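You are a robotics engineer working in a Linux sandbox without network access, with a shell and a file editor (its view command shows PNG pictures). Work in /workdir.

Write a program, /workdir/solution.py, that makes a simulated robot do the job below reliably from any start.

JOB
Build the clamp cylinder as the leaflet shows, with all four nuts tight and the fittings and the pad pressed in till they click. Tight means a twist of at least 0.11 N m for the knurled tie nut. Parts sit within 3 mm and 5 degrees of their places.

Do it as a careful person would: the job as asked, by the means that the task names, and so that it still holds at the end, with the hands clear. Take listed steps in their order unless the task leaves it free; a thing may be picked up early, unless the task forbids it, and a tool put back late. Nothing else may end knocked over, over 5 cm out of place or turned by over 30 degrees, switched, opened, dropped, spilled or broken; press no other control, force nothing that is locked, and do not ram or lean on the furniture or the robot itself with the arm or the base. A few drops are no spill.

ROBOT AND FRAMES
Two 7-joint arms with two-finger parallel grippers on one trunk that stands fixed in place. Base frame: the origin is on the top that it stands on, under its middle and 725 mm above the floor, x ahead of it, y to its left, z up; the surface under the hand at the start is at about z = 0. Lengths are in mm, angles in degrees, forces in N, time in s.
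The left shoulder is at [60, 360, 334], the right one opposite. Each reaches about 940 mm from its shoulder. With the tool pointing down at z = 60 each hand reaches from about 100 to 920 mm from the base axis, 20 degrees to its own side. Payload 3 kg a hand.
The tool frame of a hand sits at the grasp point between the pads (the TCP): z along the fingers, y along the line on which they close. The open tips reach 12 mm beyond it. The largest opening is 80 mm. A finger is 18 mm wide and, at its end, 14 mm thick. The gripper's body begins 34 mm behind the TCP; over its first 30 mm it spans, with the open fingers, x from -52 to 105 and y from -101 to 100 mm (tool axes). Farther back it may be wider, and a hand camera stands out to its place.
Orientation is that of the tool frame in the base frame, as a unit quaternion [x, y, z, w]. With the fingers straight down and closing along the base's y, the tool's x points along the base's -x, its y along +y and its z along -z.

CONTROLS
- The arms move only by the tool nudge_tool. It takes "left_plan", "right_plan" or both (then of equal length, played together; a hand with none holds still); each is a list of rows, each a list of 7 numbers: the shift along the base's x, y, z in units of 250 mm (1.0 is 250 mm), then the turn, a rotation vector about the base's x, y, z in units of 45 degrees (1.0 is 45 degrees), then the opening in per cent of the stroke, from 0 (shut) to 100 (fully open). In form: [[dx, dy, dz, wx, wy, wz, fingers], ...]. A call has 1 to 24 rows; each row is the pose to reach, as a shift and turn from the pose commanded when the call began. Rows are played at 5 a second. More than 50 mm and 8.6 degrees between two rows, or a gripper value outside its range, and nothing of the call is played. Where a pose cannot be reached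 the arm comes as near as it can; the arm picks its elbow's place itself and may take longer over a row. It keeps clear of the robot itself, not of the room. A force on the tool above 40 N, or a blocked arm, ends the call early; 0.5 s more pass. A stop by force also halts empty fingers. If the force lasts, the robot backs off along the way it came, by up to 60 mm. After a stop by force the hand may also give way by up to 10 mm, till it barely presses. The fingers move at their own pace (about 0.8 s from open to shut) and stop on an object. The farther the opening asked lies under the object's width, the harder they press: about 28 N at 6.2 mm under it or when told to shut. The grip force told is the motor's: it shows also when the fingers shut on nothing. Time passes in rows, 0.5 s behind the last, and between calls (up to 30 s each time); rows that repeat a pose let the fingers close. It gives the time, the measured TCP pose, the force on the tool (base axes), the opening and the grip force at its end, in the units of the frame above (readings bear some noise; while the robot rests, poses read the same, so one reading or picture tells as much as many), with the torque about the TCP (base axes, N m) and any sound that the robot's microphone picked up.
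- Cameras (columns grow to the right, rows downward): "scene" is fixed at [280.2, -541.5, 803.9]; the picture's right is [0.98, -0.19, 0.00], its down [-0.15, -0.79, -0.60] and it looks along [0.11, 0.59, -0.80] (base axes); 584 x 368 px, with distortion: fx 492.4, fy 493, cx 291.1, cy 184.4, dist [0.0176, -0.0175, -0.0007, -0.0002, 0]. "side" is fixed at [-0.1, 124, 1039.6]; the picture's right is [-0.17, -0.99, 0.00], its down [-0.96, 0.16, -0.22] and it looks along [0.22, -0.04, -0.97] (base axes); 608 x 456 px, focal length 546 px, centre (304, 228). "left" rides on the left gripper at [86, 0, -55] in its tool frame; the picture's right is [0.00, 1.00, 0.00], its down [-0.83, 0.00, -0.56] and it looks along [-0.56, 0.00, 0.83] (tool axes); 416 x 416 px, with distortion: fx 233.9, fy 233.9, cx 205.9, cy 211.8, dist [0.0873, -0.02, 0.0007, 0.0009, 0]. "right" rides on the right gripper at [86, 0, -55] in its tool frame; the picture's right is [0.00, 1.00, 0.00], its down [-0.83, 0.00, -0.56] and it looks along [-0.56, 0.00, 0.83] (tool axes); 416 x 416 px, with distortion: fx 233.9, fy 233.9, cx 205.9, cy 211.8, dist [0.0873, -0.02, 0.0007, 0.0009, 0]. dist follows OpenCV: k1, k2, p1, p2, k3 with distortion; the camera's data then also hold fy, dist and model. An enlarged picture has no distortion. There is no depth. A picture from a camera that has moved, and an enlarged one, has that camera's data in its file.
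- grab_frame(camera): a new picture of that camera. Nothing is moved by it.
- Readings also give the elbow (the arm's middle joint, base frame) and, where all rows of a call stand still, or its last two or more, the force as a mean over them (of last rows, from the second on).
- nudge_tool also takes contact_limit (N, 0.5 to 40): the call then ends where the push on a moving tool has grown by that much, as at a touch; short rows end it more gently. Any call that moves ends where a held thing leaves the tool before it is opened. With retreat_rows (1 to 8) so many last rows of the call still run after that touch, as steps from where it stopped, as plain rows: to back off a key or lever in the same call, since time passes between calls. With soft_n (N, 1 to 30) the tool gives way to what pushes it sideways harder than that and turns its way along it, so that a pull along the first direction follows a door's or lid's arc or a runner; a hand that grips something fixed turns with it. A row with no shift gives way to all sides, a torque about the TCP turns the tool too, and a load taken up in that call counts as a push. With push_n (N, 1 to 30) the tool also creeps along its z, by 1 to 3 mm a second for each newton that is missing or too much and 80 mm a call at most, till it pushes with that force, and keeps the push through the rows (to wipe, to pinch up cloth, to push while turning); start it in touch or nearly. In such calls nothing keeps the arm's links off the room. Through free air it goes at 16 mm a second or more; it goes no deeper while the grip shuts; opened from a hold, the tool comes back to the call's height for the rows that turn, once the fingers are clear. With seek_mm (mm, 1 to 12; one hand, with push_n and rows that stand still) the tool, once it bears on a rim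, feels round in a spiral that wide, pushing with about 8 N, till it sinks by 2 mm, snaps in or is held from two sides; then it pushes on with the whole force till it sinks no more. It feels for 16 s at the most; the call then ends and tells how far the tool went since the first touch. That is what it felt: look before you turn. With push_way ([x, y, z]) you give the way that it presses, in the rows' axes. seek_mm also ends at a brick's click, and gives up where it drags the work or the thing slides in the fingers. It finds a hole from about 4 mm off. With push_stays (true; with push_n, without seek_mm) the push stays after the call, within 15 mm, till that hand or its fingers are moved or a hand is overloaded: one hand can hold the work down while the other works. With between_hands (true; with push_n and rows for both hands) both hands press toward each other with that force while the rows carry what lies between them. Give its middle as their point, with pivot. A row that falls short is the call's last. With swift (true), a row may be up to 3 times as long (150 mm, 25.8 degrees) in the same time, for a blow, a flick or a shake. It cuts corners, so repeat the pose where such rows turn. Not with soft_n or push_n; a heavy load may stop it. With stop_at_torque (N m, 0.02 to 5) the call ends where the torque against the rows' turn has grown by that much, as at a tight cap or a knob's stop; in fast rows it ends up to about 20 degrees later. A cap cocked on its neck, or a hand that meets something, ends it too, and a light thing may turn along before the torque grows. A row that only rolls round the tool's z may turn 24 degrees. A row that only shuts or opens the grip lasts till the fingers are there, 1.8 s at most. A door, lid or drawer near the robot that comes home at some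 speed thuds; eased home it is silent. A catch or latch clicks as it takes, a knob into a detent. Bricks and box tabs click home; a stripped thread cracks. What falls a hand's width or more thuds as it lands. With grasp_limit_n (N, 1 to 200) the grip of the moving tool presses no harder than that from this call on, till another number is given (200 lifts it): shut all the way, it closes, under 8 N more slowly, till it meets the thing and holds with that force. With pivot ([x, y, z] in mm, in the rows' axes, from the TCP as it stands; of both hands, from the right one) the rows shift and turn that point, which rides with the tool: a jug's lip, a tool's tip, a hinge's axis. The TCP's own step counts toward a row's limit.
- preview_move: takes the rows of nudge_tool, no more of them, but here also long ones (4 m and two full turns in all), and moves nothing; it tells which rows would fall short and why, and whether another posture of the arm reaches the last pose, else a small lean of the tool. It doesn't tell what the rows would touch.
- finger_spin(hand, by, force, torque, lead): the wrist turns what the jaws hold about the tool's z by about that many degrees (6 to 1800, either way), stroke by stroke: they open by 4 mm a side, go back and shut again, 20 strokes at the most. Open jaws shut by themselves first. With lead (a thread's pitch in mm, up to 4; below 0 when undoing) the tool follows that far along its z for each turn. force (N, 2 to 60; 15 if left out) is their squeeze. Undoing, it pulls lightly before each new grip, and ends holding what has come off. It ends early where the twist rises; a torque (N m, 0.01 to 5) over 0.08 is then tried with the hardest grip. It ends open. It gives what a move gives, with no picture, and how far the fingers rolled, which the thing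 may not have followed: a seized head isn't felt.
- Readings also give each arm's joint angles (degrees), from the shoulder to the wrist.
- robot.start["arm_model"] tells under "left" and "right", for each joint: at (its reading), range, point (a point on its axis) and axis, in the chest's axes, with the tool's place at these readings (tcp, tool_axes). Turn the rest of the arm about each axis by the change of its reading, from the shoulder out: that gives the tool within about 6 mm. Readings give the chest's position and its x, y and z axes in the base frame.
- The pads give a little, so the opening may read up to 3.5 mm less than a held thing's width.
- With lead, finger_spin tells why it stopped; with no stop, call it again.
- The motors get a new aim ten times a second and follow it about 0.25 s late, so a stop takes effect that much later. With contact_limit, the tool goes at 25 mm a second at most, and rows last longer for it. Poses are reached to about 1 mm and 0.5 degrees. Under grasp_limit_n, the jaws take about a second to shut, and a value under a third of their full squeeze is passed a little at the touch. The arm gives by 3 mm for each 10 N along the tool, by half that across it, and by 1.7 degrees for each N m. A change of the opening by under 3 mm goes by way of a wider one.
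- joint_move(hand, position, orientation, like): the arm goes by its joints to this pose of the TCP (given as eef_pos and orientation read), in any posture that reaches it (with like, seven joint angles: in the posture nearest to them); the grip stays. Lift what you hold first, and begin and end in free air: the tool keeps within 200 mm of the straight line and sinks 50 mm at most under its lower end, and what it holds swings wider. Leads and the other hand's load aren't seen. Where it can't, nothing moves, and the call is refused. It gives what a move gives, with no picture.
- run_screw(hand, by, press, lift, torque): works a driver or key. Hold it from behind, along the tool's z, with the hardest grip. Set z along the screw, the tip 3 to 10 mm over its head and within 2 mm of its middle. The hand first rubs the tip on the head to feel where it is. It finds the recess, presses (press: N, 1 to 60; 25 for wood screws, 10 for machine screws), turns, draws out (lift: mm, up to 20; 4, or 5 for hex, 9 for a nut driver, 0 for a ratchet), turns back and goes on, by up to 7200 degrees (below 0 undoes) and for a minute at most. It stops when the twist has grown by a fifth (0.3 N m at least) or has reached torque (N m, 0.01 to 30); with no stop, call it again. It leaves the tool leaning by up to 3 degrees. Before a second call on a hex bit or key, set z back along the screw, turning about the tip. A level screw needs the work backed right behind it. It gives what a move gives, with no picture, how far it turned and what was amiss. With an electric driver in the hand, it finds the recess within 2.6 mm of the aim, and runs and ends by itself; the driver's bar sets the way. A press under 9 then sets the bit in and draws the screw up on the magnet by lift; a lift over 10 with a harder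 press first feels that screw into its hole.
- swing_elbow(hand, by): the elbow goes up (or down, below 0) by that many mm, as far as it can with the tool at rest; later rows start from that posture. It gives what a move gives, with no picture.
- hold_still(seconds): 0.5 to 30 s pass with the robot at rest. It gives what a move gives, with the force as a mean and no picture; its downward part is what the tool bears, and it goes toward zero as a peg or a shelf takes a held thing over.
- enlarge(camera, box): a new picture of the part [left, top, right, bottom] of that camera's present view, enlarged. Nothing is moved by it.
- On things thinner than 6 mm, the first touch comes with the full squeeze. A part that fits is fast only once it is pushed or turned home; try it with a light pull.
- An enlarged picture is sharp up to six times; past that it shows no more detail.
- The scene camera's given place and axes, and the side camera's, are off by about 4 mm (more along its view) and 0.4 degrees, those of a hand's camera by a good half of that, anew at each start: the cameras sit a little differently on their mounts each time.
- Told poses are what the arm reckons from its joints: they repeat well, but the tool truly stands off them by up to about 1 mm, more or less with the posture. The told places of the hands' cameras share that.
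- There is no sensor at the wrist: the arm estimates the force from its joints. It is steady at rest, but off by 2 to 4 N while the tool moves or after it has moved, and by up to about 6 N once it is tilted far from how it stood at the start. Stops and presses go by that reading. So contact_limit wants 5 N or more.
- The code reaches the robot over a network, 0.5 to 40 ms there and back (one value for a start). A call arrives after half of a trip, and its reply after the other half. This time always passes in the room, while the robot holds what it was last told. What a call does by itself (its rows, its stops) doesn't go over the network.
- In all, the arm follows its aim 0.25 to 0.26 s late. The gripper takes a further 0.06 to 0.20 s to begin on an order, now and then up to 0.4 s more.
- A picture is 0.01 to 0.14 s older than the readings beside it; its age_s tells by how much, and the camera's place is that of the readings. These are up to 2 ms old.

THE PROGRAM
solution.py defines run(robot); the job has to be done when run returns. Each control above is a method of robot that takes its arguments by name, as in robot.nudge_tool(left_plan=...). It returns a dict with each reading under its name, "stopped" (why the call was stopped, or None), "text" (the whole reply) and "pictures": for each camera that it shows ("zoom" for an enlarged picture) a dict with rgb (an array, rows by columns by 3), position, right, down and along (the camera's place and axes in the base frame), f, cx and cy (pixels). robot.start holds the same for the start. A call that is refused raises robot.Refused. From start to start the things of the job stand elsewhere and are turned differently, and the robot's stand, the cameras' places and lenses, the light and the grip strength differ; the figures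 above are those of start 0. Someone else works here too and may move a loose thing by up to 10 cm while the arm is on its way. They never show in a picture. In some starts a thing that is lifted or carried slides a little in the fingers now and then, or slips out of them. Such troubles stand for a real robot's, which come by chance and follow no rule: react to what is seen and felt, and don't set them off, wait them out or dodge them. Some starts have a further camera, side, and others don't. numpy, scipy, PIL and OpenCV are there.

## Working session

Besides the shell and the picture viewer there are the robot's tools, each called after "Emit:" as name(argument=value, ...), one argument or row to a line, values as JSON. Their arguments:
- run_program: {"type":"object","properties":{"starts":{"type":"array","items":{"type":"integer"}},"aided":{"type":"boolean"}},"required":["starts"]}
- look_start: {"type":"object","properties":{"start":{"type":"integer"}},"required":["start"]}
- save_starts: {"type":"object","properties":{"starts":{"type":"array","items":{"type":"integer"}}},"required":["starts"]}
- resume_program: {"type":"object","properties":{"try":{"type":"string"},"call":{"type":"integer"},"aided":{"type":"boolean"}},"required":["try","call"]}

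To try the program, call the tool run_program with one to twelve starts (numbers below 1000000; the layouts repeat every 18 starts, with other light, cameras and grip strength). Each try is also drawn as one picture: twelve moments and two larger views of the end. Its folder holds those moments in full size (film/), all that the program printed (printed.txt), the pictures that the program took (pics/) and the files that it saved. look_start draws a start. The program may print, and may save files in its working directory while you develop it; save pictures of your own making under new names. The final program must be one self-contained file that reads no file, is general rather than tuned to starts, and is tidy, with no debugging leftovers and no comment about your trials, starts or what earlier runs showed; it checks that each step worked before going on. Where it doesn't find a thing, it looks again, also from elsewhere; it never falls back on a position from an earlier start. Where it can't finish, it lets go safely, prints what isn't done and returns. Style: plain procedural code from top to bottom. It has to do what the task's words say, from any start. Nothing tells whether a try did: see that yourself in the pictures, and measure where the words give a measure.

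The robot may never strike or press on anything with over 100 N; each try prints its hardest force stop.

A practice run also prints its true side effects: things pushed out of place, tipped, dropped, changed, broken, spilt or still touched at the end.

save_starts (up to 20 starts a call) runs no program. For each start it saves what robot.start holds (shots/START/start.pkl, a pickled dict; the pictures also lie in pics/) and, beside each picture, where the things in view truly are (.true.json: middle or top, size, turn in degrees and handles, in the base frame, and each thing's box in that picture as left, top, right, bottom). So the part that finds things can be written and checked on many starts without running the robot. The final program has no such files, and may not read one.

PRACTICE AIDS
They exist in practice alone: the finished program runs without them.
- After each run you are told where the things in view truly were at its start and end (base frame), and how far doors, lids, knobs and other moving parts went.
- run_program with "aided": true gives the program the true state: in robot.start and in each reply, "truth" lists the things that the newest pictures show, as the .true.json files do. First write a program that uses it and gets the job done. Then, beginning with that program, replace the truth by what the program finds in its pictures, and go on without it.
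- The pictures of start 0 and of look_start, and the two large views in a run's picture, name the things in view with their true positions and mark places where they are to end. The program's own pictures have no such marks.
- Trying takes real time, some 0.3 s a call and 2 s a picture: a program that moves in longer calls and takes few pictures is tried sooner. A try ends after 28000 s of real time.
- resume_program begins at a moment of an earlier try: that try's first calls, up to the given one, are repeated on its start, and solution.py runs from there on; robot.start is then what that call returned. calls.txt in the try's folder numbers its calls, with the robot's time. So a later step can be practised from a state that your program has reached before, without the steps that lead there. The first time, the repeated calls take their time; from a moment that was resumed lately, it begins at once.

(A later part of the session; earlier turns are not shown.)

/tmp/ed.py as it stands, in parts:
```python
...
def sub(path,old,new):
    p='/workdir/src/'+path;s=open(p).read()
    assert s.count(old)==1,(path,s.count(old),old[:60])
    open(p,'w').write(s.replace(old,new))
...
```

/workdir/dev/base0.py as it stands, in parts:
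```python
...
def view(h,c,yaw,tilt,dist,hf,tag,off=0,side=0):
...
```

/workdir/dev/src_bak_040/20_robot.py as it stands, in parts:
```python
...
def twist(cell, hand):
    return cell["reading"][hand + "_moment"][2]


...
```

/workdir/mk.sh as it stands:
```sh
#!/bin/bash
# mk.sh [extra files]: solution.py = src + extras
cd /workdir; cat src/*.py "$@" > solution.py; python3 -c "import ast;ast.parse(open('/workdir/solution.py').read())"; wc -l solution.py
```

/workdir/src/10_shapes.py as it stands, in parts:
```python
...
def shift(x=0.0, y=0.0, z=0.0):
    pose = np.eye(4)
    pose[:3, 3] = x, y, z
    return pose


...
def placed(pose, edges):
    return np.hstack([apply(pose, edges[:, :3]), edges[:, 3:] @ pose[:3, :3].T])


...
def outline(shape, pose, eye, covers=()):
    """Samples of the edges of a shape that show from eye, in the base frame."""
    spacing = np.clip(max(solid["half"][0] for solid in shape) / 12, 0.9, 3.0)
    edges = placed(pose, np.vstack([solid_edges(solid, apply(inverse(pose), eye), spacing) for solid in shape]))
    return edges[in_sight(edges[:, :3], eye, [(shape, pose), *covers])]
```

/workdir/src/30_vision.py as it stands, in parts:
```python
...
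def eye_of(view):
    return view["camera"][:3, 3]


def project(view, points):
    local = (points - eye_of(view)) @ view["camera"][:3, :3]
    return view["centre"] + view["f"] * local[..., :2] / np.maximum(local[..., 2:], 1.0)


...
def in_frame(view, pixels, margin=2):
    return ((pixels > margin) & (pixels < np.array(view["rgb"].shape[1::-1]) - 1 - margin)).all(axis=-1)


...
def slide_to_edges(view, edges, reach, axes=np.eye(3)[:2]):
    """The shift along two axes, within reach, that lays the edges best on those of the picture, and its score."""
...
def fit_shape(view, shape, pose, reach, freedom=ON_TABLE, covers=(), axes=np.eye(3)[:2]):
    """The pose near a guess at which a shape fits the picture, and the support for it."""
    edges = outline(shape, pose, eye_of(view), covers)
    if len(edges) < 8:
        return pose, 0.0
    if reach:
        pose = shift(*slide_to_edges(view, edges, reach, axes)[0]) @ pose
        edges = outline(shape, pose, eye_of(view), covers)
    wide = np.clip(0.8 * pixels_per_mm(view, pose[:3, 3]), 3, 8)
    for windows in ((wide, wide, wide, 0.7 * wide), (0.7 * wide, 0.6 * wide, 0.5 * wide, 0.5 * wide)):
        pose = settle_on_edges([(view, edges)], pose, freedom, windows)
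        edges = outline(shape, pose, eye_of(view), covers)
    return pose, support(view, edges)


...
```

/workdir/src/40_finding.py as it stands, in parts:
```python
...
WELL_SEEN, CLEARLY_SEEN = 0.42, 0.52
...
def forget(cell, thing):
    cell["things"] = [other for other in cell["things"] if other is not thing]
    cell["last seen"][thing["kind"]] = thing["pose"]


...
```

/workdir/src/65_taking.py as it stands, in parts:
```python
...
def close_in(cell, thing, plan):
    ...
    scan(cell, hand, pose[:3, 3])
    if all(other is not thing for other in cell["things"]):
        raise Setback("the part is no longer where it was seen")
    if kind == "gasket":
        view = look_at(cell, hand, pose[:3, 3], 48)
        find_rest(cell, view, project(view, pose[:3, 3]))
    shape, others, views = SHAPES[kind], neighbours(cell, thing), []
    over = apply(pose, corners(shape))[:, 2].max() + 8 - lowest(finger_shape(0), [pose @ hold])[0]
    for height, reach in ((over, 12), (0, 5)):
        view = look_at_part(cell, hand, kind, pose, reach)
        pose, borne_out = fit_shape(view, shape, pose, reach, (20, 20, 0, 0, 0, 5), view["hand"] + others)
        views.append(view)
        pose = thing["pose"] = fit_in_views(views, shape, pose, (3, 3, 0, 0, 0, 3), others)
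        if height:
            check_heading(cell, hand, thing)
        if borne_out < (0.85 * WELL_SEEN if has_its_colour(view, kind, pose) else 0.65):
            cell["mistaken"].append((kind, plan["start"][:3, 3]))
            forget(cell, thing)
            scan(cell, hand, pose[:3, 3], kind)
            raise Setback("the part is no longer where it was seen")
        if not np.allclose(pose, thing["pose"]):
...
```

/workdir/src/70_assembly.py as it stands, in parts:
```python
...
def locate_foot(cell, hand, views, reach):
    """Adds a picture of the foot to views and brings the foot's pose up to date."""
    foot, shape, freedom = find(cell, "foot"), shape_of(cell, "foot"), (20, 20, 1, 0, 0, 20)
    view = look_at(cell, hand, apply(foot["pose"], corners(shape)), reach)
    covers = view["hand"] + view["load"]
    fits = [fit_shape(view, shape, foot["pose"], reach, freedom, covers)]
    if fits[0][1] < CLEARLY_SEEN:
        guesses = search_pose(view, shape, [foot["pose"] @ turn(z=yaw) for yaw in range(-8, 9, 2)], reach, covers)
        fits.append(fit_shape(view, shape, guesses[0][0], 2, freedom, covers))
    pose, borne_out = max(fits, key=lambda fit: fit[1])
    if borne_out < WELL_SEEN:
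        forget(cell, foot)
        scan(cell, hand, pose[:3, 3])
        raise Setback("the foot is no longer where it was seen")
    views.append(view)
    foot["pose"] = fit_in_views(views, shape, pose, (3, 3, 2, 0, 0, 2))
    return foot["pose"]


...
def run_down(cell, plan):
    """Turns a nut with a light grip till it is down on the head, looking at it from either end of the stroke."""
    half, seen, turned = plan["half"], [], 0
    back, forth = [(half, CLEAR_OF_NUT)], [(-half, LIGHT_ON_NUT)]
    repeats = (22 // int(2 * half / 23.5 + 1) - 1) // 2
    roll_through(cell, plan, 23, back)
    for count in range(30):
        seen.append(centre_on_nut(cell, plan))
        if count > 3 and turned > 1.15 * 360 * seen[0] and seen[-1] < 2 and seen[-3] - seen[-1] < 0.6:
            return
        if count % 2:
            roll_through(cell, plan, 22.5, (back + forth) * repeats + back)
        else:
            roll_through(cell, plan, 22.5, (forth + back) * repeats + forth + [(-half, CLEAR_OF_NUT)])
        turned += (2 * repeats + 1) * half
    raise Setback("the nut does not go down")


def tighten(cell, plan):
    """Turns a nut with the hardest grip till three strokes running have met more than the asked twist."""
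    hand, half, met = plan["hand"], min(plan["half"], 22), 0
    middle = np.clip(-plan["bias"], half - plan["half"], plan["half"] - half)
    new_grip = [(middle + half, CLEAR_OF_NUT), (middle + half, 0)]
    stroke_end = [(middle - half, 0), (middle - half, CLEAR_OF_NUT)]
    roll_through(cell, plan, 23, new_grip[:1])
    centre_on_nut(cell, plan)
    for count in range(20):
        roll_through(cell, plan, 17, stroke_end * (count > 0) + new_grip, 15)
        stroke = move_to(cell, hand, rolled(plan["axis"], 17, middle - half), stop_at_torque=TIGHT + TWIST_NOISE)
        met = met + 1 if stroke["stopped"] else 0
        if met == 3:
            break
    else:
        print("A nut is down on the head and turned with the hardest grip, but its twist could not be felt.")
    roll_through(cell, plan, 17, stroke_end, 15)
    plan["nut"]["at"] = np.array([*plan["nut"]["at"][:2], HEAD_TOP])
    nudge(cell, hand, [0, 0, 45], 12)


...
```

```bash
cd /workdir && cat > /tmp/p.py <<'EOF'
exec(open('dev/ed.py').read())
f='70_assembly.py'
sub(f,'''        if count > 3 and turned > 1.15 * 360 * seen[0] and seen[-1] < 2 and seen[-3] - seen[-1] < 0.6:''',
'''        if count > 3 and turned > 1.15 * 360 * seen[0] and seen[-1] < 2 and sum(seen[-4:-2]) - sum(seen[-2:]) < 0.6:''')
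sub(f,'for count in range(30):\n        seen','for count in range(40):\n        seen')
sub(f,'till three strokes running have met more than the asked twist."""','till most of the last strokes have met more than the asked twist."""')
sub(f,'min(plan["half"], 22), 0\n','min(plan["half"], 22), []\n')
sub(f,'for count in range(20):\n        roll_through','for count in range(45):\n        roll_through')
sub(f,'''        met = met + 1 if stroke["stopped"] else 0
        if met == 3:''','''        met.append(bool(stroke["stopped"]))
        if sum(met[-7:]) > 3:''')
sub(f,'''    if borne_out < WELL_SEEN:
        forget(cell, foot)''','''    framed = in_frame(view, project(view, outline(shape, pose, eye_of(view))[:, :3])).mean()
    if borne_out < WELL_SEEN * np.clip(framed + 0.25, 0.7, 0.92):
        forget(cell, foot)''')
sub('30_vision.py','''    if reach:
        pose = shift(*slide_to_edges(view, edges, reach, axes)[0]) @ pose
        edges = outline(shape, pose, eye_of(view), covers)
''','''    if reach:
        step = slide_to_edges(view, edges, reach, axes)[0]
        if reach > 6:
            step = step + slide_to_edges(view, placed(shift(*step), edges), reach / 5, axes)[0]
        pose = shift(*step) @ pose
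        edges = outline(shape, pose, eye_of(view), covers)
''')
f='65_taking.py'
sub(f,'''    for height, reach in ((over, 12), (0, 5)):''','''    rise = 2 * (kind == "barrel")  # little but its rim shows, so that an error in height would pass for a shift
    for height, reach in ((over, 12), (0, 5)):''')
sub(f,'(20, 20, 0, 0, 0, 5), view["hand"] + others)','(20, 20, rise, 0, 0, 5), view["hand"] + others)')
sub(f,'(3, 3, 0, 0, 0, 3), others)','(3, 3, rise, 0, 0, 3), others)')
sub(f,'rise = 2 * (kind == "barrel")  # little but its rim shows, so that an error in height would pass for a shift','rise = 2 * (kind == "barrel" and abs(pose[2, 2]) > 0.7)  # only its rim shows well, so its height is fitted too')
EOF
python3 /tmp/p.py; grep -n "def placed" -A4 src/10_shapes.py; grep -n "^RINGS" src/*.py; ./lg.sh 040_start127 520 580 "recognise.*None|fit" | head -30; for s in 130 140; do awk '/===== red/{p=1} /===== blue/{p=0} p' runs/040_start$s/printed.txt | grep -E "snap|shows_on|seated" | cut -c1-160; done
```

```text
196:def placed(pose, edges):
197-    return np.hstack([apply(pose, edges[:, :3]), edges[:, 3:] @ pose[:3, :3].T])
198-
199-
200-def solid_edges(solid, eye, spacing):
src/10_shapes.py:127:RINGS = ("gasket", "barrel", "buffer ring")  # these fit either way up
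 520.8 #333 r nudge 4 [429.7, 277.6, 126.7] F [0.3, 0.2, -0.2] w 19.8 0.0 
 522.1 #334 r nudge 4 [429.3, 277.6, 171.0] F [-0.7, -0.1, -0.7] w 19.8 0.0 
 522.1 add_part ========== nut call 334 real 1018
 522.1 plan_transfer ('right', 18, 'tilt 0', '[273.8 -47.3 0. ] h1 l0') (1.4s)
 525.9 #335 r nudge 9 [273.8, -47.6, 95.1] F [1.8, 0.7, 0.5] w 27.6 0.1 
 527.8 #338 r nudge 6 [275.6, -45.9, 32.6] F [-0.7, -1.2, 0.4] w 27.6 0.0 
 529.2 #340 r nudge 4 {'cl': 8} [275.3, -46.2, 14.4] F [-0.4, -0.3, 0.9] w 27.6 0.0 
 530.5 #341 r nudge 2 [275.4, -46.2, 14.4] F [-1.4, -0.8, 0.9] w 14.1 25.0 
 530.5 forget nut 
 531.6 #343 r nudge 3 [275.3, -46.3, 44.4] F [-0.5, 0.6, -0.5] w 14.1 25.3 
 531.6 vantage_near (([0., 0.]), np.float64(1.0)) (0.1s)
 534.5 #344 r nudge 12 [372.1, 217.4, 152.8] F [1.2, -0.4, 1.8] w 0.0 19.1 row 11: the held thing left the tool; the commanded pose is now the measured one
 534.5 !! Setback in travel: the hand was stopped on its way
 535.4 #345 r nudge 1 [372.4, 215.8, 152.9] F [-0.7, 0.2, 1.9] w 20.1 0.1 
 536.5 #346 r nudge 3 [372.5, 216.1, 197.8] F [-0.7, 0.2, -0.1] w 20.1 0.0 
 536.5 add_part ========== nut call 346 real 1035
 536.5 look_over [323.8 85.7 76.4]
 538.1 #347 r nudge 4 [324.0, 72.5, 190.6] F [0.2, 1.2, 0.4] w 20.1 0.2 
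 538.1 find_leaflet (0.0, False) 
 538.1 recognise v164 ['nut', 'pad'] [0] -> ('nut', 0.53, '[317.3 67. 0. ] h1 l0') (0.9s)
 538.1 plan_transfer ('left', 22, 'tilt 0', '[ 330.6 -226.4 0. ] h0 l0') (1.6s)
 549.8 #356 r nudge 18 [429.2, -631.9, 300.9] F [0.2, 1.1, 1.9] w 20.1 0.0 
 552.5 #357 l joint 0 [429.3, 631.3, 299.6] F [1.9, 0.5, 0.6] w 37.2 0.1 
 558.3 #358 l nudge 22 [331.9, -226.1, 95.2] F [-0.3, 1.5, -0.1] w 27.3 0.1 
 560.7 #359 l joint 0 [331.5, -225.8, 94.8] F [0.9, 0.5, -0.8] w 27.3 0.1 
 562.5 #362 l nudge 6 [330.1, -227.0, 32.6] F [0.2, 0.7, -0.2] w 27.3 0.0 
 563.9 #364 l nudge 4 {'cl': 8} [330.9, -227.3, 14.1] F [0.9, 1.3, 0.6] w 27.3 0.1 
 565.2 #365 l nudge 2 [330.8, -227.0, 14.2] F [0.3, 1.0, 0.2] w 13.5 25.1 
 565.2 forget nut 
 566.4 #367 l nudge 3 [331.2, -226.6, 44.1] F [0.6, 0.4, 0.0] w 13.5 24.8 
 937.4    #540 l nudge 4 {'contact_limit': 6} [289.2, 389.8, 50.0] F [3.0, -2.8, -2.7] w 14.0 26.7 [-34  11   2 165  61  52   4] snap row 4 (left hand): the for
 941.1     fit shows_on_foot v206 0.89 [ 0.1 -0.5  0.1  0.   0.  -0. ]
 941.1   is_seated True (2.9s)
 806.8    #511 r nudge 3 {'push_n': 9, 'seek_mm': 3} [326.8, 296.2, 47.7] F [2.9, -0.9, 1.9] w 13.9 41.1 [ 74  49  -2  89 -42  42 109] snap row 3 (right hand): 
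 810.0     fit shows_on_foot v219 0.67 [-0.4 -0.   0.4  0.   0.   0. ]
 810.0   is_seated True (3.4s)
```

View /workdir/runs/040_start130/film.png

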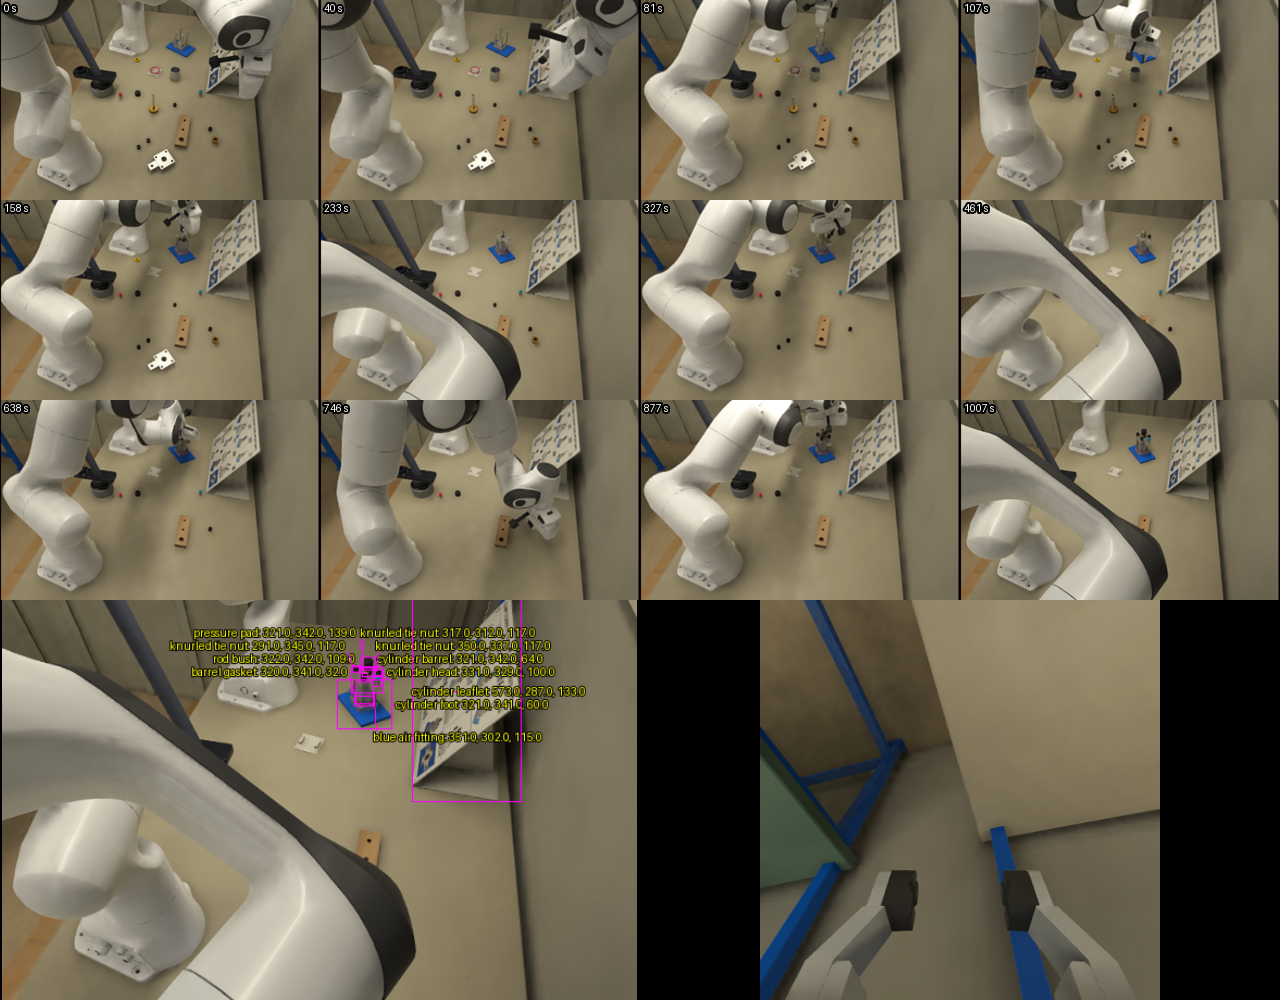

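```bash
cd /workdir && sed -i 's/^    print(. .\*1500)/    print("\\n"*700)/' dev/dbg.py && tail -3 dev/dbg.py && ./mk.sh dev/dbg.py
```

```text
        pickle.dump(LOG,open('log.pkl','wb'))
    print("\n"*700)
    print('END t=%.0f real=%.0f built=%d'%(_C['cell']['reading']['t'],time.time()-_T0,len(_C['cell']['built'])),_C.get('events',[])[:8])
2105 solution.py
```

Emit:
run_program(
  starts=[133,134,135,136,137,138,139,141,142,143],
)

```text
start 133: the program ran to its end; ended at 961 s after 601 calls; force stops 0; side effects: none; picture: runs/041_start133/film.png
truly, at the start (base frame, mm): cylinder foot middle [172.0, -22.0, 60.0], turned -4.0 degrees; barrel gasket middle [243.0, 192.0, 14.0], turned -75.0 degrees; cylinder barrel middle [352.0, 224.0, 30.0], turned -142.0 degrees; piston middle [327.0, 5.0, 50.0], turned 62.0 degrees; buffer ring middle [304.0, 77.0, 5.0], turned -58.0 degrees; cylinder head middle [339.0, -267.0, 10.0], turned -102.0 degrees; rod bush middle [165.0, -216.0, 11.0], turned 76.0 degrees; knurled tie nut middle [210.0, 90.0, 7.0], turned -43.0 degrees; knurled tie nut middle [440.0, -36.0, 7.0], turned 35.0 degrees; knurled tie nut middle [479.0, -323.0, 7.0], turned 54.0 degrees; knurled tie nut middle [593.0, -189.0, 7.0], turned -50.0 degrees; red air fitting middle [387.0, -16.0, 16.0], turned 128.0 degrees; blue air fitting middle [341.0, 161.0, 16.0], turned -62.0 degrees; pressure pad middle [261.0, 290.0, 9.0], turned 47.0 degrees; cylinder leaflet middle [629.0, 250.0, 133.0], turned -90.0 degrees; fitting block middle [445.0, -150.0, 10.0], turned -90.0 degrees
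truly, at the end (base frame, mm): cylinder foot middle [274.0, -135.0, 60.0], turned -5.0 degrees; barrel gasket middle [274.0, -135.0, 32.0], turned -19.0 degrees; cylinder barrel middle [274.0, -134.0, 64.0], turned 174.0 degrees; piston middle [274.0, -135.0, 90.0], turned 37.0 degrees; buffer ring middle [274.0, -135.0, 61.0], turned -94.0 degrees; cylinder head middle [290.0, -136.0, 100.0], turned -5.0 degrees; rod bush middle [274.0, -135.0, 109.0], turned -60.0 degrees; knurled tie nut middle [297.0, -116.0, 117.0], turned -140.0 degrees; knurled tie nut middle [252.0, -154.0, 117.0], turned -48.0 degrees; knurled tie nut middle [255.0, -112.0, 117.0], turned 17.0 degrees; knurled tie nut middle [294.0, -157.0, 117.0], turned -142.0 degrees; red air fitting middle [225.0, -131.0, 36.0], turned -36.0 degrees; blue air fitting middle [323.0, -139.0, 115.0], turned -26.0 degrees; pressure pad middle [274.0, -135.0, 139.0], turned 103.0 degrees
n_views ('[ 273.9 -135.3   -0.9] h-5 l0', array([ 0.1,  0.3, -0.6,  0. ,  0. , -0. ])) (0.2s)
 947.7   fit_in_views ('[ 273.6 -135.5   39.1] h-5 l0', array([-0.2, -0.2,  0. ,  0. ,  0. , -0. ])) (0.0s)
 949.4    #592 r nudge 1  [274.4, -134.8, 162.2] F [-1.3, 0.8, 1.3] w 25.0 22.8 [ 51 -16  -5 163  -2  44   2]  
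 949.4   line_up [ 273.6 -135.5  129.1] h45 l0 (14.4s)
 950.9    #593 r nudge 6 {'contact_limit': 6} [274.6, -134.2, 157.0] F [-1.7, 0.5, -0.1] w 25.0 23.0 [ 51 -15  -5 163  -1  43   2]  row 5 (right hand): the force on the tool changed by as much as was asked; the commanded pose now l
 952.0    #594 r nudge 3 {'push_n': 9} [274.6, -135.0, 153.7] F [-0.5, 0.1, -0.2] w 25.0 22.8 [ 51 -14  -5 163  -1  43   2]  
 953.5    #595 r nudge 3 {'contact_limit': 6} [274.7, -134.1, 148.0] F [-0.8, 1.3, 0.6] w 25.0 22.9 [ 51 -13  -5 163  -1  41   1] snap row 3 (right hand): the force on the tool changed by as much as was asked; the commanded pose now l
 953.5   lower want 0.0 got 0.9 off [0.1 0.4] (8.9s)
 954.4    #596 r nudge 1  [274.7, -134.1, 148.0] F [-0.7, 0.4, 0.2] w 38.0 0.1 [ 51 -13  -5 163  -1  41   1]  
 955.5    #597 r nudge 3  [274.7, -134.9, 193.6] F [-1.1, 0.7, -0.5] w 38.0 0.1 [ 50 -21  -4 162  -2  51   2]  
 955.5     fit locate_foot v279 0.62 [-0.3  0.2  0.1  0.   0.   0. ]
 955.5   fit_in_views ('[ 273.8 -135.1   -1. ] h-5 l0', array([ 0.2,  0. , -0.1,  0. ,  0. ,  0. ])) (0.1s)
 955.5     fit shows_on_foot v280 0.36 [-1.  -0.5  0.5  0.   0.  -0. ]
 955.5   is_seated True (2.7s)
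 955.5   route 13 (0.0s)
 959.5    #600 r nudge 13  [429.2, -631.1, 300.5] F [-0.5, 0.5, -0.5] w 38.0 0.1 [  9 -17 -44 137 -13  57 -10]  
 961.0    #601 r joint 0  [429.5, -630.6, 300.4] F [-0.4, 0.2, -0.4] w 38.0 0.1 [ 36 -35 -66 136 -35  64   6]  





























































































































































































































































































































































































































































































































































































































































































































END t=961 real=2193 built=13 []

start 134: the program ran to its end; ended at 1058 s after 631 calls; force stops 0; side effects: none; picture: runs/041_start134/film.png
truly, at the start (base frame, mm): cylinder foot middle [434.0, 230.0, 60.0], turned -89.0 degrees; barrel gasket middle [212.0, 45.0, 14.0], turned -81.0 degrees; cylinder barrel middle [263.0, -61.0, 30.0], turned -28.0 degrees; piston middle [268.0, 242.0, 50.0], turned 107.0 degrees; buffer ring middle [347.0, 304.0, 5.0], turned 75.0 degrees; cylinder head middle [412.0, -92.0, 10.0], turned -103.0 degrees; rod bush middle [207.0, -148.0, 11.0], turned 93.0 degrees; knurled tie nut middle [337.0, -55.0, 7.0], turned 155.0 degrees; knurled tie nut middle [333.0, -212.0, 7.0], turned 140.0 degrees; knurled tie nut middle [234.0, -267.0, 7.0], turned 149.0 degrees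; knurled tie nut middle [316.0, -162.0, 7.0], turned -3.0 degrees; red air fitting middle [527.0, -119.0, 16.0], turned 46.0 degrees; blue air fitting middle [339.0, -290.0, 16.0], turned -120.0 degrees; pressure pad middle [461.0, 68.0, 9.0], turned -12.0 degrees; cylinder leaflet middle [621.0, 150.0, 133.0], turned -88.0 degrees; fitting block middle [445.0, -250.0, 10.0], turned -90.0 degrees
truly, at the end (base frame, mm): cylinder foot middle [434.0, 228.0, 60.0], turned -89.0 degrees; barrel gasket middle [433.0, 229.0, 32.0], turned -71.0 degrees; cylinder barrel middle [434.0, 229.0, 64.0], turned -87.0 degrees; piston middle [434.0, 229.0, 90.0], turned 79.0 degrees; buffer ring middle [435.0, 229.0, 61.0], turned 77.0 degrees; cylinder head middle [434.0, 213.0, 100.0], turned -90.0 degrees; rod bush middle [434.0, 229.0, 109.0], turned -46.0 degrees; knurled tie nut middle [455.0, 208.0, 117.0], turned 124.0 degrees; knurled tie nut middle [455.0, 250.0, 117.0], turned -151.0 degrees; knurled tie nut middle [413.0, 207.0, 117.0], turned 169.0 degrees; knurled tie nut middle [413.0, 249.0, 117.0], turned -10.0 degrees; red air fitting middle [433.0, 278.0, 36.0], turned -124.0 degrees; blue air fitting middle [434.0, 179.0, 115.0], turned -121.0 degrees; pressure pad middle [434.0, 229.0, 139.0], turned -10.0 degrees
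 array([ 1. , -0.1,  0. ,  0. ,  0. ,  0. ])) (0.0s)
1039.5    #622 l nudge 1  [434.7, 228.2, 160.5] F [-0.4, 0.6, 0.5] w 24.5 23.7 [ 14  -7   5 156   1  29 -11]  
1039.5   line_up [435.4 228.2 128.5] h-29 l0 (13.7s)
1040.9    #623 l nudge 6 {'contact_limit': 6} [434.9, 228.8, 156.6] F [0.3, 0.5, 1.8] w 24.5 23.2 [ 13  -6   5 156   1  28 -11]  row 4 (left hand): the force on the tool changed by as much as was asked; the commanded pose now li
1042.0    #624 l nudge 3 {'push_n': 9} [435.3, 228.6, 156.4] F [-1.9, 1.1, 8.1] w 24.5 24.1 [ 13  -6   5 156   1  28 -11]  
1050.4    #625 l nudge 3 {'push_n': 9, 'seek_mm': 3} [432.5, 230.2, 146.5] F [0.3, -0.4, 2.0] w 24.7 23.5 [ 13  -5   5 158   1  25 -11] snap row 3 (left hand): it sank and bears again, or is held from two sides; the commanded pose is now th
1050.4   lower want 0.0 got 1.0 off [-1.9  1.5] (32.3s)
1051.3    #626 l nudge 1  [432.5, 230.2, 146.3] F [0.0, 0.4, 1.0] w 37.7 0.0 [ 13  -5   5 158   1  25 -11]  
1052.4    #627 l nudge 3  [432.2, 230.1, 191.2] F [0.5, 0.4, 0.2] w 37.7 0.1 [ 14 -12   5 157   2  33 -11]  
1052.4     fit locate_foot v265 0.60 [-0.1  0.2 -0.1  0.   0.   0. ]
1052.4   fit_in_views ('[434.4 228.5  -1.7] h-89 l0', array([ 0.1, -0. , -0.2,  0. ,  0. , -0.1])) (0.2s)
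1052.4     fit shows_on_foot v266 0.49 [-0.   0.5  0.5  0.   0.  -0. ]
1052.4   is_seated True (3.3s)
1052.4   route 10 (0.1s)
1056.2    #630 l nudge 10  [429.3, 632.1, 300.1] F [0.3, -0.5, 0.8] w 37.7 0.0 [-15 -13 -20 137  -5  55 -17]  
1058.4    #631 l joint 0  [429.3, 631.7, 300.0] F [1.3, -0.5, 0.3] w 37.7 0.0 [ 36 -35 -67 135 -35  64   6]  





























































































































































































































































































































































































































































































































































































































































































































END t=1058 real=2379 built=13 ['The buffer ring was felt to go in, but could not be made out in its seat.', '160 buffer ring: NOT SEEN SEATED', '292 head: the part lies the other way round']

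start 135: the program ran to its end; ended at 1138 s after 692 calls; force stops 0; side effects: none; picture: runs/041_start135/film.png
truly, at the start (base frame, mm): cylinder foot middle [319.0, 8.0, 60.0], turned 63.0 degrees; barrel gasket middle [252.0, 222.0, 14.0], turned -87.0 degrees; cylinder barrel middle [398.0, 145.0, 30.0], turned -128.0 degrees; piston middle [252.0, 305.0, 50.0], turned 34.0 degrees; buffer ring middle [145.0, -42.0, 5.0], turned -15.0 degrees; cylinder head middle [212.0, -141.0, 10.0], turned 98.0 degrees; rod bush middle [580.0, 40.0, 11.0], turned 62.0 degrees; knurled tie nut middle [458.0, 139.0, 7.0], turned 63.0 degrees; knurled tie nut middle [234.0, 117.0, 7.0], turned -170.0 degrees; knurled tie nut middle [222.0, -310.0, 7.0], turned 152.0 degrees; knurled tie nut middle [375.0, -170.0, 7.0], turned 112.0 degrees; red air fitting middle [405.0, -135.0, 8.0], turned -126.0 degrees; blue air fitting middle [422.0, 61.0, 16.0], turned 30.0 degrees; pressure pad middle [329.0, 162.0, 9.0], turned 24.0 degrees; cylinder leaflet middle [588.0, 289.0, 133.0], turned -88.0 degrees; fitting block middle [443.0, -129.0, 10.0], turned -91.0 degrees
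truly, at the end (base frame, mm): cylinder foot middle [319.0, 5.0, 60.0], turned 54.0 degrees; barrel gasket middle [319.0, 4.0, 32.0], turned -160.0 degrees; cylinder barrel middle [318.0, 4.0, 64.0], turned -168.0 degrees; piston middle [319.0, 4.0, 90.0], turned -23.0 degrees; cylinder head middle [328.0, 18.0, 100.0], turned 54.0 degrees; rod bush middle [319.0, 4.0, 109.0], turned -150.0 degrees; knurled tie nut middle [348.0, 10.0, 117.0], turned 44.0 degrees; knurled tie nut middle [314.0, 34.0, 117.0], turned 156.0 degrees; knurled tie nut middle [324.0, -24.0, 117.0], turned -173.0 degrees; knurled tie nut middle [289.0, 0.0, 117.0], turned 64.0 degrees; red air fitting middle [290.0, -36.0, 36.0], turned -161.0 degrees; blue air fitting middle [348.0, 45.0, 115.0], turned 32.0 degrees; pressure pad middle [319.0, 4.0, 139.0], turned -2.0 degrees; cylinder leaflet middle [588.0, 289.0, 133.0], turned -88.0 degrees
(0.0s)
1120.0    #683 r nudge 1  [318.7, 3.9, 160.3] F [-0.3, 0.5, 0.6] w 24.6 33.9 [ 56   0  -1 147   0  31 -60]  
1120.0   line_up [318.5   3.6 127.9] h114 l0 (12.7s)
1121.1    #684 r nudge 6 {'contact_limit': 6} [319.0, 4.0, 157.1] F [0.1, -0.6, 1.4] w 24.6 33.8 [ 56   1  -1 147   0  31 -60]  row 3 (right hand): the force on the tool changed by as much as was asked; the commanded pose now l
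1122.3    #685 r nudge 3 {'push_n': 9} [319.0, 4.1, 157.0] F [0.7, -0.4, 8.4] w 24.6 34.1 [ 56   1  -1 147   0  31 -59]  
1128.3    #686 r nudge 3 {'push_n': 9, 'seek_mm': 3} [320.9, 2.0, 147.4] F [-0.4, 0.0, 2.1] w 24.6 33.7 [ 55   2  -1 147   1  29 -60] snap row 3 (right hand): it sank and bears again, or is held from two sides; the commanded pose is now t
1128.3   lower want 0.0 got 2.5 off [ 2.2 -1.5] (22.7s)
1129.7    #687 r nudge 1  [320.9, 2.0, 147.3] F [0.2, -0.1, 1.1] w 37.8 0.0 [ 55   2  -1 147   1  29 -60]  
1130.8    #688 r nudge 3  [320.5, 2.3, 192.8] F [0.2, 0.4, 1.0] w 37.8 0.1 [ 55  -4  -1 146   0  37 -60]  
1130.8     fit locate_foot v311 0.60 [ 0.  -0.4  0.   0.   0.  -0.1]
1130.8   fit_in_views ('[317.6   3.7  -2.5] h54 l0', array([-0.1,  0.4, -0.4,  0. ,  0. ,  0. ])) (0.1s)
1130.8     fit shows_on_foot v312 0.44 [ 0.4 -1.   0.4  0.   0.   0. ]
1130.8   is_seated True (2.8s)
1130.8   route 18 (0.0s)
1135.9    #691 r nudge 18  [430.5, -631.9, 300.4] F [-0.8, -0.2, 0.8] w 37.8 0.1 [ -5 -14 -30 137  -8  55 -14]  
1137.8    #692 r joint 0  [429.7, -631.9, 300.4] F [-0.1, -0.3, 1.9] w 37.8 0.1 [ 36 -35 -67 135 -35  64   6]  





























































































































































































































































































































































































































































































































































































































































































































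END t=1138 real=2477 built=13 ['78 gasket: the part is no longer where it was seen', '89 gasket: the part is no longer where it was seen', '110 gasket: the part is no longer where it was seen', '521 nut: SLIDE [ 0.7 -0.1  1.6 -0.   5.4 -0. ]']

start 136: the program ran to its end; ended at 877 s after 535 calls; force stops 0; side effects: none; picture: runs/041_start136/film.png
truly, at the start (base frame, mm): cylinder foot middle [218.0, 83.0, 60.0], turned 169.0 degrees; barrel gasket middle [277.0, 267.0, 14.0], turned -67.0 degrees; cylinder barrel middle [373.0, -2.0, 30.0], turned -35.0 degrees; piston middle [288.0, 365.0, 50.0], turned 45.0 degrees; buffer ring middle [364.0, 201.0, 5.0], turned 129.0 degrees; cylinder head middle [319.0, -119.0, 10.0], turned -87.0 degrees; rod bush middle [307.0, -205.0, 11.0], turned 110.0 degrees; knurled tie nut middle [286.0, 173.0, 7.0], turned -107.0 degrees; knurled tie nut middle [50.0, 140.0, 7.0], turned -22.0 degrees; knurled tie nut middle [222.0, -144.0, 7.0], turned 23.0 degrees; knurled tie nut middle [370.0, -295.0, 7.0], turned 39.0 degrees; red air fitting middle [212.0, -28.0, 16.0], turned 175.0 degrees; blue air fitting middle [264.0, -365.0, 16.0], turned -55.0 degrees; pressure pad middle [399.0, 142.0, 9.0], turned 178.0 degrees; cylinder leaflet middle [546.0, 206.0, 133.0], turned -91.0 degrees; fitting block middle [395.0, -150.0, 10.0], turned -90.0 degrees
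truly, at the end (base frame, mm): cylinder foot middle [218.0, 80.0, 60.0], turned 165.0 degrees; barrel gasket middle [218.0, 80.0, 32.0], turned -125.0 degrees; cylinder barrel middle [217.0, 79.0, 64.0], turned -19.0 degrees; piston middle [217.0, 80.0, 90.0], turned 59.0 degrees; buffer ring middle [218.0, 80.0, 61.0], turned 149.0 degrees; cylinder head middle [202.0, 83.0, 100.0], turned 165.0 degrees; rod bush middle [217.0, 79.0, 109.0], turned -25.0 degrees; knurled tie nut middle [203.0, 106.0, 117.0], turned 143.0 degrees; knurled tie nut middle [192.0, 65.0, 117.0], turned -54.0 degrees; knurled tie nut middle [243.0, 94.0, 117.0], turned -15.0 degrees; knurled tie nut middle [232.0, 54.0, 117.0], turned 104.0 degrees; red air fitting middle [266.0, 67.0, 36.0], turned -164.0 degrees; blue air fitting middle [170.0, 92.0, 115.0], turned -108.0 degrees; pressure pad middle [217.0, 80.0, 139.0], turned 163.0 degrees
0.5] w 24.8 41.3 [ 65   2   4 143   0  33  86]  
 859.0     fit locate_foot v230 0.65 [-0.4  0.2 -0.2  0.   0.   0. ]
 859.0   fit_in_views ('[217.5  79.2  -1.5] h165 l0', array([ 0.3, -0.1, -0.1,  0. ,  0. ,  0. ])) (0.3s)
 859.0   fit_in_views ('[218.2  78.8  38.5] h165 l0', array([ 0.7, -0.4,  0. ,  0. ,  0. ,  0. ])) (0.0s)
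 860.8    #527 r nudge 1  [218.2, 78.3, 159.8] F [0.5, 0.8, 0.6] w 24.8 41.4 [ 65   3   4 144   0  32  86]  
 860.8   line_up [218.2  78.8 128.5] h-15 l0 (12.6s)
 861.9    #528 r nudge 6 {'contact_limit': 6} [218.4, 78.7, 156.5] F [0.3, 0.2, 1.6] w 24.8 41.1 [ 65   3   5 144   0  32  86]  row 3 (right hand): the force on the tool changed by as much as was asked; the commanded pose now l
 863.1    #529 r nudge 3 {'push_n': 9} [218.5, 79.4, 156.7] F [0.0, -1.6, 8.5] w 24.8 40.9 [ 65   3   5 144   0  31  86]  
 870.0    #530 r nudge 3 {'push_n': 9, 'seek_mm': 3} [214.6, 80.0, 146.6] F [0.5, -0.5, 1.6] w 24.8 40.8 [ 65   5   5 144  -1  30  87] snap row 3 (right hand): it sank and bears again, or is held from two sides; the commanded pose is now t
 870.0   lower want 0.0 got 1.4 off [-3.5  1.2] (26.5s)
 871.0    #531 r nudge 1  [214.5, 80.0, 146.5] F [-0.5, 0.4, 0.5] w 38.0 0.0 [ 65   5   5 144  -1  30  87]  
 872.1    #532 r nudge 3  [214.5, 80.0, 191.6] F [-0.2, -0.4, 0.6] w 38.0 0.0 [ 64  -1   6 143   0  37  86]  
 872.1     fit locate_foot v231 0.65 [-0.1 -0.2  0.1  0.   0.  -0. ]
 872.1   fit_in_views ('[217.4  79.1  -1.4] h165 l0', array([0.1, 0. , 0. , 0. , 0. , 0. ])) (0.1s)
 872.1     fit shows_on_foot v232 0.52 [-1.5  0.2  1.   0.   0.  -0. ]
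 872.1   is_seated True (3.0s)
 872.1   route 18 (0.1s)
 877.2    #535 r nudge 18  [429.1, -631.0, 300.7] F [-0.1, 0.2, -0.4] w 38.0 0.0 [ 29 -28 -61 136 -27  61   0]  





























































































































































































































































































































































































































































































































































































































































































































END t=877 real=2140 built=13 []

start 137: the program ran to its end; ended at 966 s after 579 calls; force stops 0; side effects: none; picture: runs/041_start137/film.png
truly, at the start (base frame, mm): cylinder foot middle [327.0, 60.0, 60.0], turned 177.0 degrees; barrel gasket middle [165.0, 141.0, 14.0], turned -77.0 degrees; cylinder barrel middle [452.0, 113.0, 30.0], turned 0.0 degrees; piston middle [446.0, 200.0, 50.0], turned 131.0 degrees; buffer ring middle [330.0, 331.0, 5.0], turned 95.0 degrees; cylinder head middle [313.0, -200.0, 10.0], turned -82.0 degrees; rod bush middle [94.0, -157.0, 11.0], turned 57.0 degrees; knurled tie nut middle [69.0, 170.0, 7.0], turned 82.0 degrees; knurled tie nut middle [357.0, 150.0, 7.0], turned 53.0 degrees; knurled tie nut middle [226.0, -39.0, 7.0], turned 131.0 degrees; knurled tie nut middle [137.0, -54.0, 7.0], turned -91.0 degrees; red air fitting middle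 [414.0, -30.0, 16.0], turned 38.0 degrees; blue air fitting middle [170.0, -58.0, 16.0], turned -174.0 degrees; pressure pad middle [279.0, -39.0, 9.0], turned 61.0 degrees; cylinder leaflet middle [614.0, 206.0, 133.0], turned -91.0 degrees; fitting block middle [445.0, -150.0, 10.0], turned -90.0 degrees
truly, at the end (base frame, mm): cylinder foot middle [323.0, 58.0, 60.0], turned 174.0 degrees; barrel gasket middle [324.0, 59.0, 32.0], turned -95.0 degrees; cylinder barrel middle [323.0, 58.0, 64.0], turned 21.0 degrees; piston middle [323.0, 58.0, 90.0], turned 147.0 degrees; buffer ring middle [323.0, 58.0, 61.0], turned 100.0 degrees; cylinder head middle [307.0, 60.0, 100.0], turned 174.0 degrees; rod bush middle [323.0, 58.0, 109.0], turned 144.0 degrees; knurled tie nut middle [304.0, 81.0, 117.0], turned 43.0 degrees; knurled tie nut middle [342.0, 36.0, 117.0], turned -46.0 degrees; knurled tie nut middle [300.0, 40.0, 117.0], turned 112.0 degrees; knurled tie nut middle [346.0, 77.0, 117.0], turned -90.0 degrees; red air fitting middle [373.0, 54.0, 36.0], turned 11.0 degrees; blue air fitting middle [274.0, 63.0, 115.0], turned 62.0 degrees; pressure pad middle [323.0, 58.0, 139.0], turned 54.0 degrees
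ontact_limit': 6} [324.7, 60.6, 157.4] F [-0.2, 0.1, -1.9] w 25.1 21.7 [ 44   8  13 137  -3  34  26]  row 4 (right hand): the force on the tool changed by as much as was asked; the commanded pose now l
 947.8    #570 r nudge 3 {'push_n': 9} [325.4, 60.8, 155.4] F [1.0, -1.5, 6.9] w 24.9 22.3 [ 43   8  13 137  -4  34  26]  
 948.9    #571 r nudge 4 {'contact_limit': 6} [324.7, 59.8, 150.8] F [0.3, 0.4, -2.6] w 24.9 21.6 [ 43   9  13 138  -4  33  26]  row 3 (right hand): the force on the tool changed by as much as was asked; the commanded pose now l
 948.9   lower want 0.0 got 4.3 off [ 0.7 -0.1] (7.7s)
 950.4    #572 r nudge 5 {'push_n': 14} [325.5, 60.7, 148.3] F [-1.6, -1.9, 12.0] w 24.9 21.8 [ 44   9  13 138  -4  32  27]  
 957.5    #573 r nudge 5 {'push_n': 22, 'seek_mm': 3} [322.3, 57.9, 146.8] F [1.1, -0.4, -1.7] w 24.6 22.1 [ 43   9  13 139  -4  31  26] snap row 5 (right hand): it sank and bears again, or is held from two sides; the commanded pose is now t
 958.4    #574 r nudge 1  [322.3, 57.9, 146.7] F [0.8, -0.5, -2.2] w 38.5 0.1 [ 43   9  13 139  -4  31  26]  
 959.5    #575 r nudge 3  [322.0, 57.4, 191.6] F [2.0, 0.8, -1.3] w 38.5 0.0 [ 43   3  14 138  -1  38  24]  
 959.5     fit locate_foot v236 0.61 [ 0.4  0.1 -0.   0.   0.  -0. ]
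 959.5   fit_in_views ('[323.8  59.5  -1.7] h174 l0', array([ 0.,  0., -0.,  0.,  0., -0.])) (0.1s)
 959.5     fit shows_on_foot v237 0.50 [-1.2 -0.8  0.5  0.   0.   0. ]
 959.5   is_seated True (2.8s)
 959.5   route 17 (0.1s)
 964.3    #578 r nudge 17  [429.8, -630.8, 300.5] F [1.3, -0.1, -2.4] w 38.5 0.0 [ -1 -15 -33 137  -9  56 -13]  
 966.0    #579 r joint 0  [429.4, -631.5, 301.2] F [0.5, 0.1, -0.6] w 38.5 0.0 [ 36 -35 -66 135 -35  65   6]  





























































































































































































































































































































































































































































































































































































































































































































END t=966 real=2321 built=13 ['206 bush: the part is no longer where it was seen']

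start 138: the program ran to its end; ended at 881 s after 547 calls; force stops 0; side effects: none; picture: runs/041_start138/film.png
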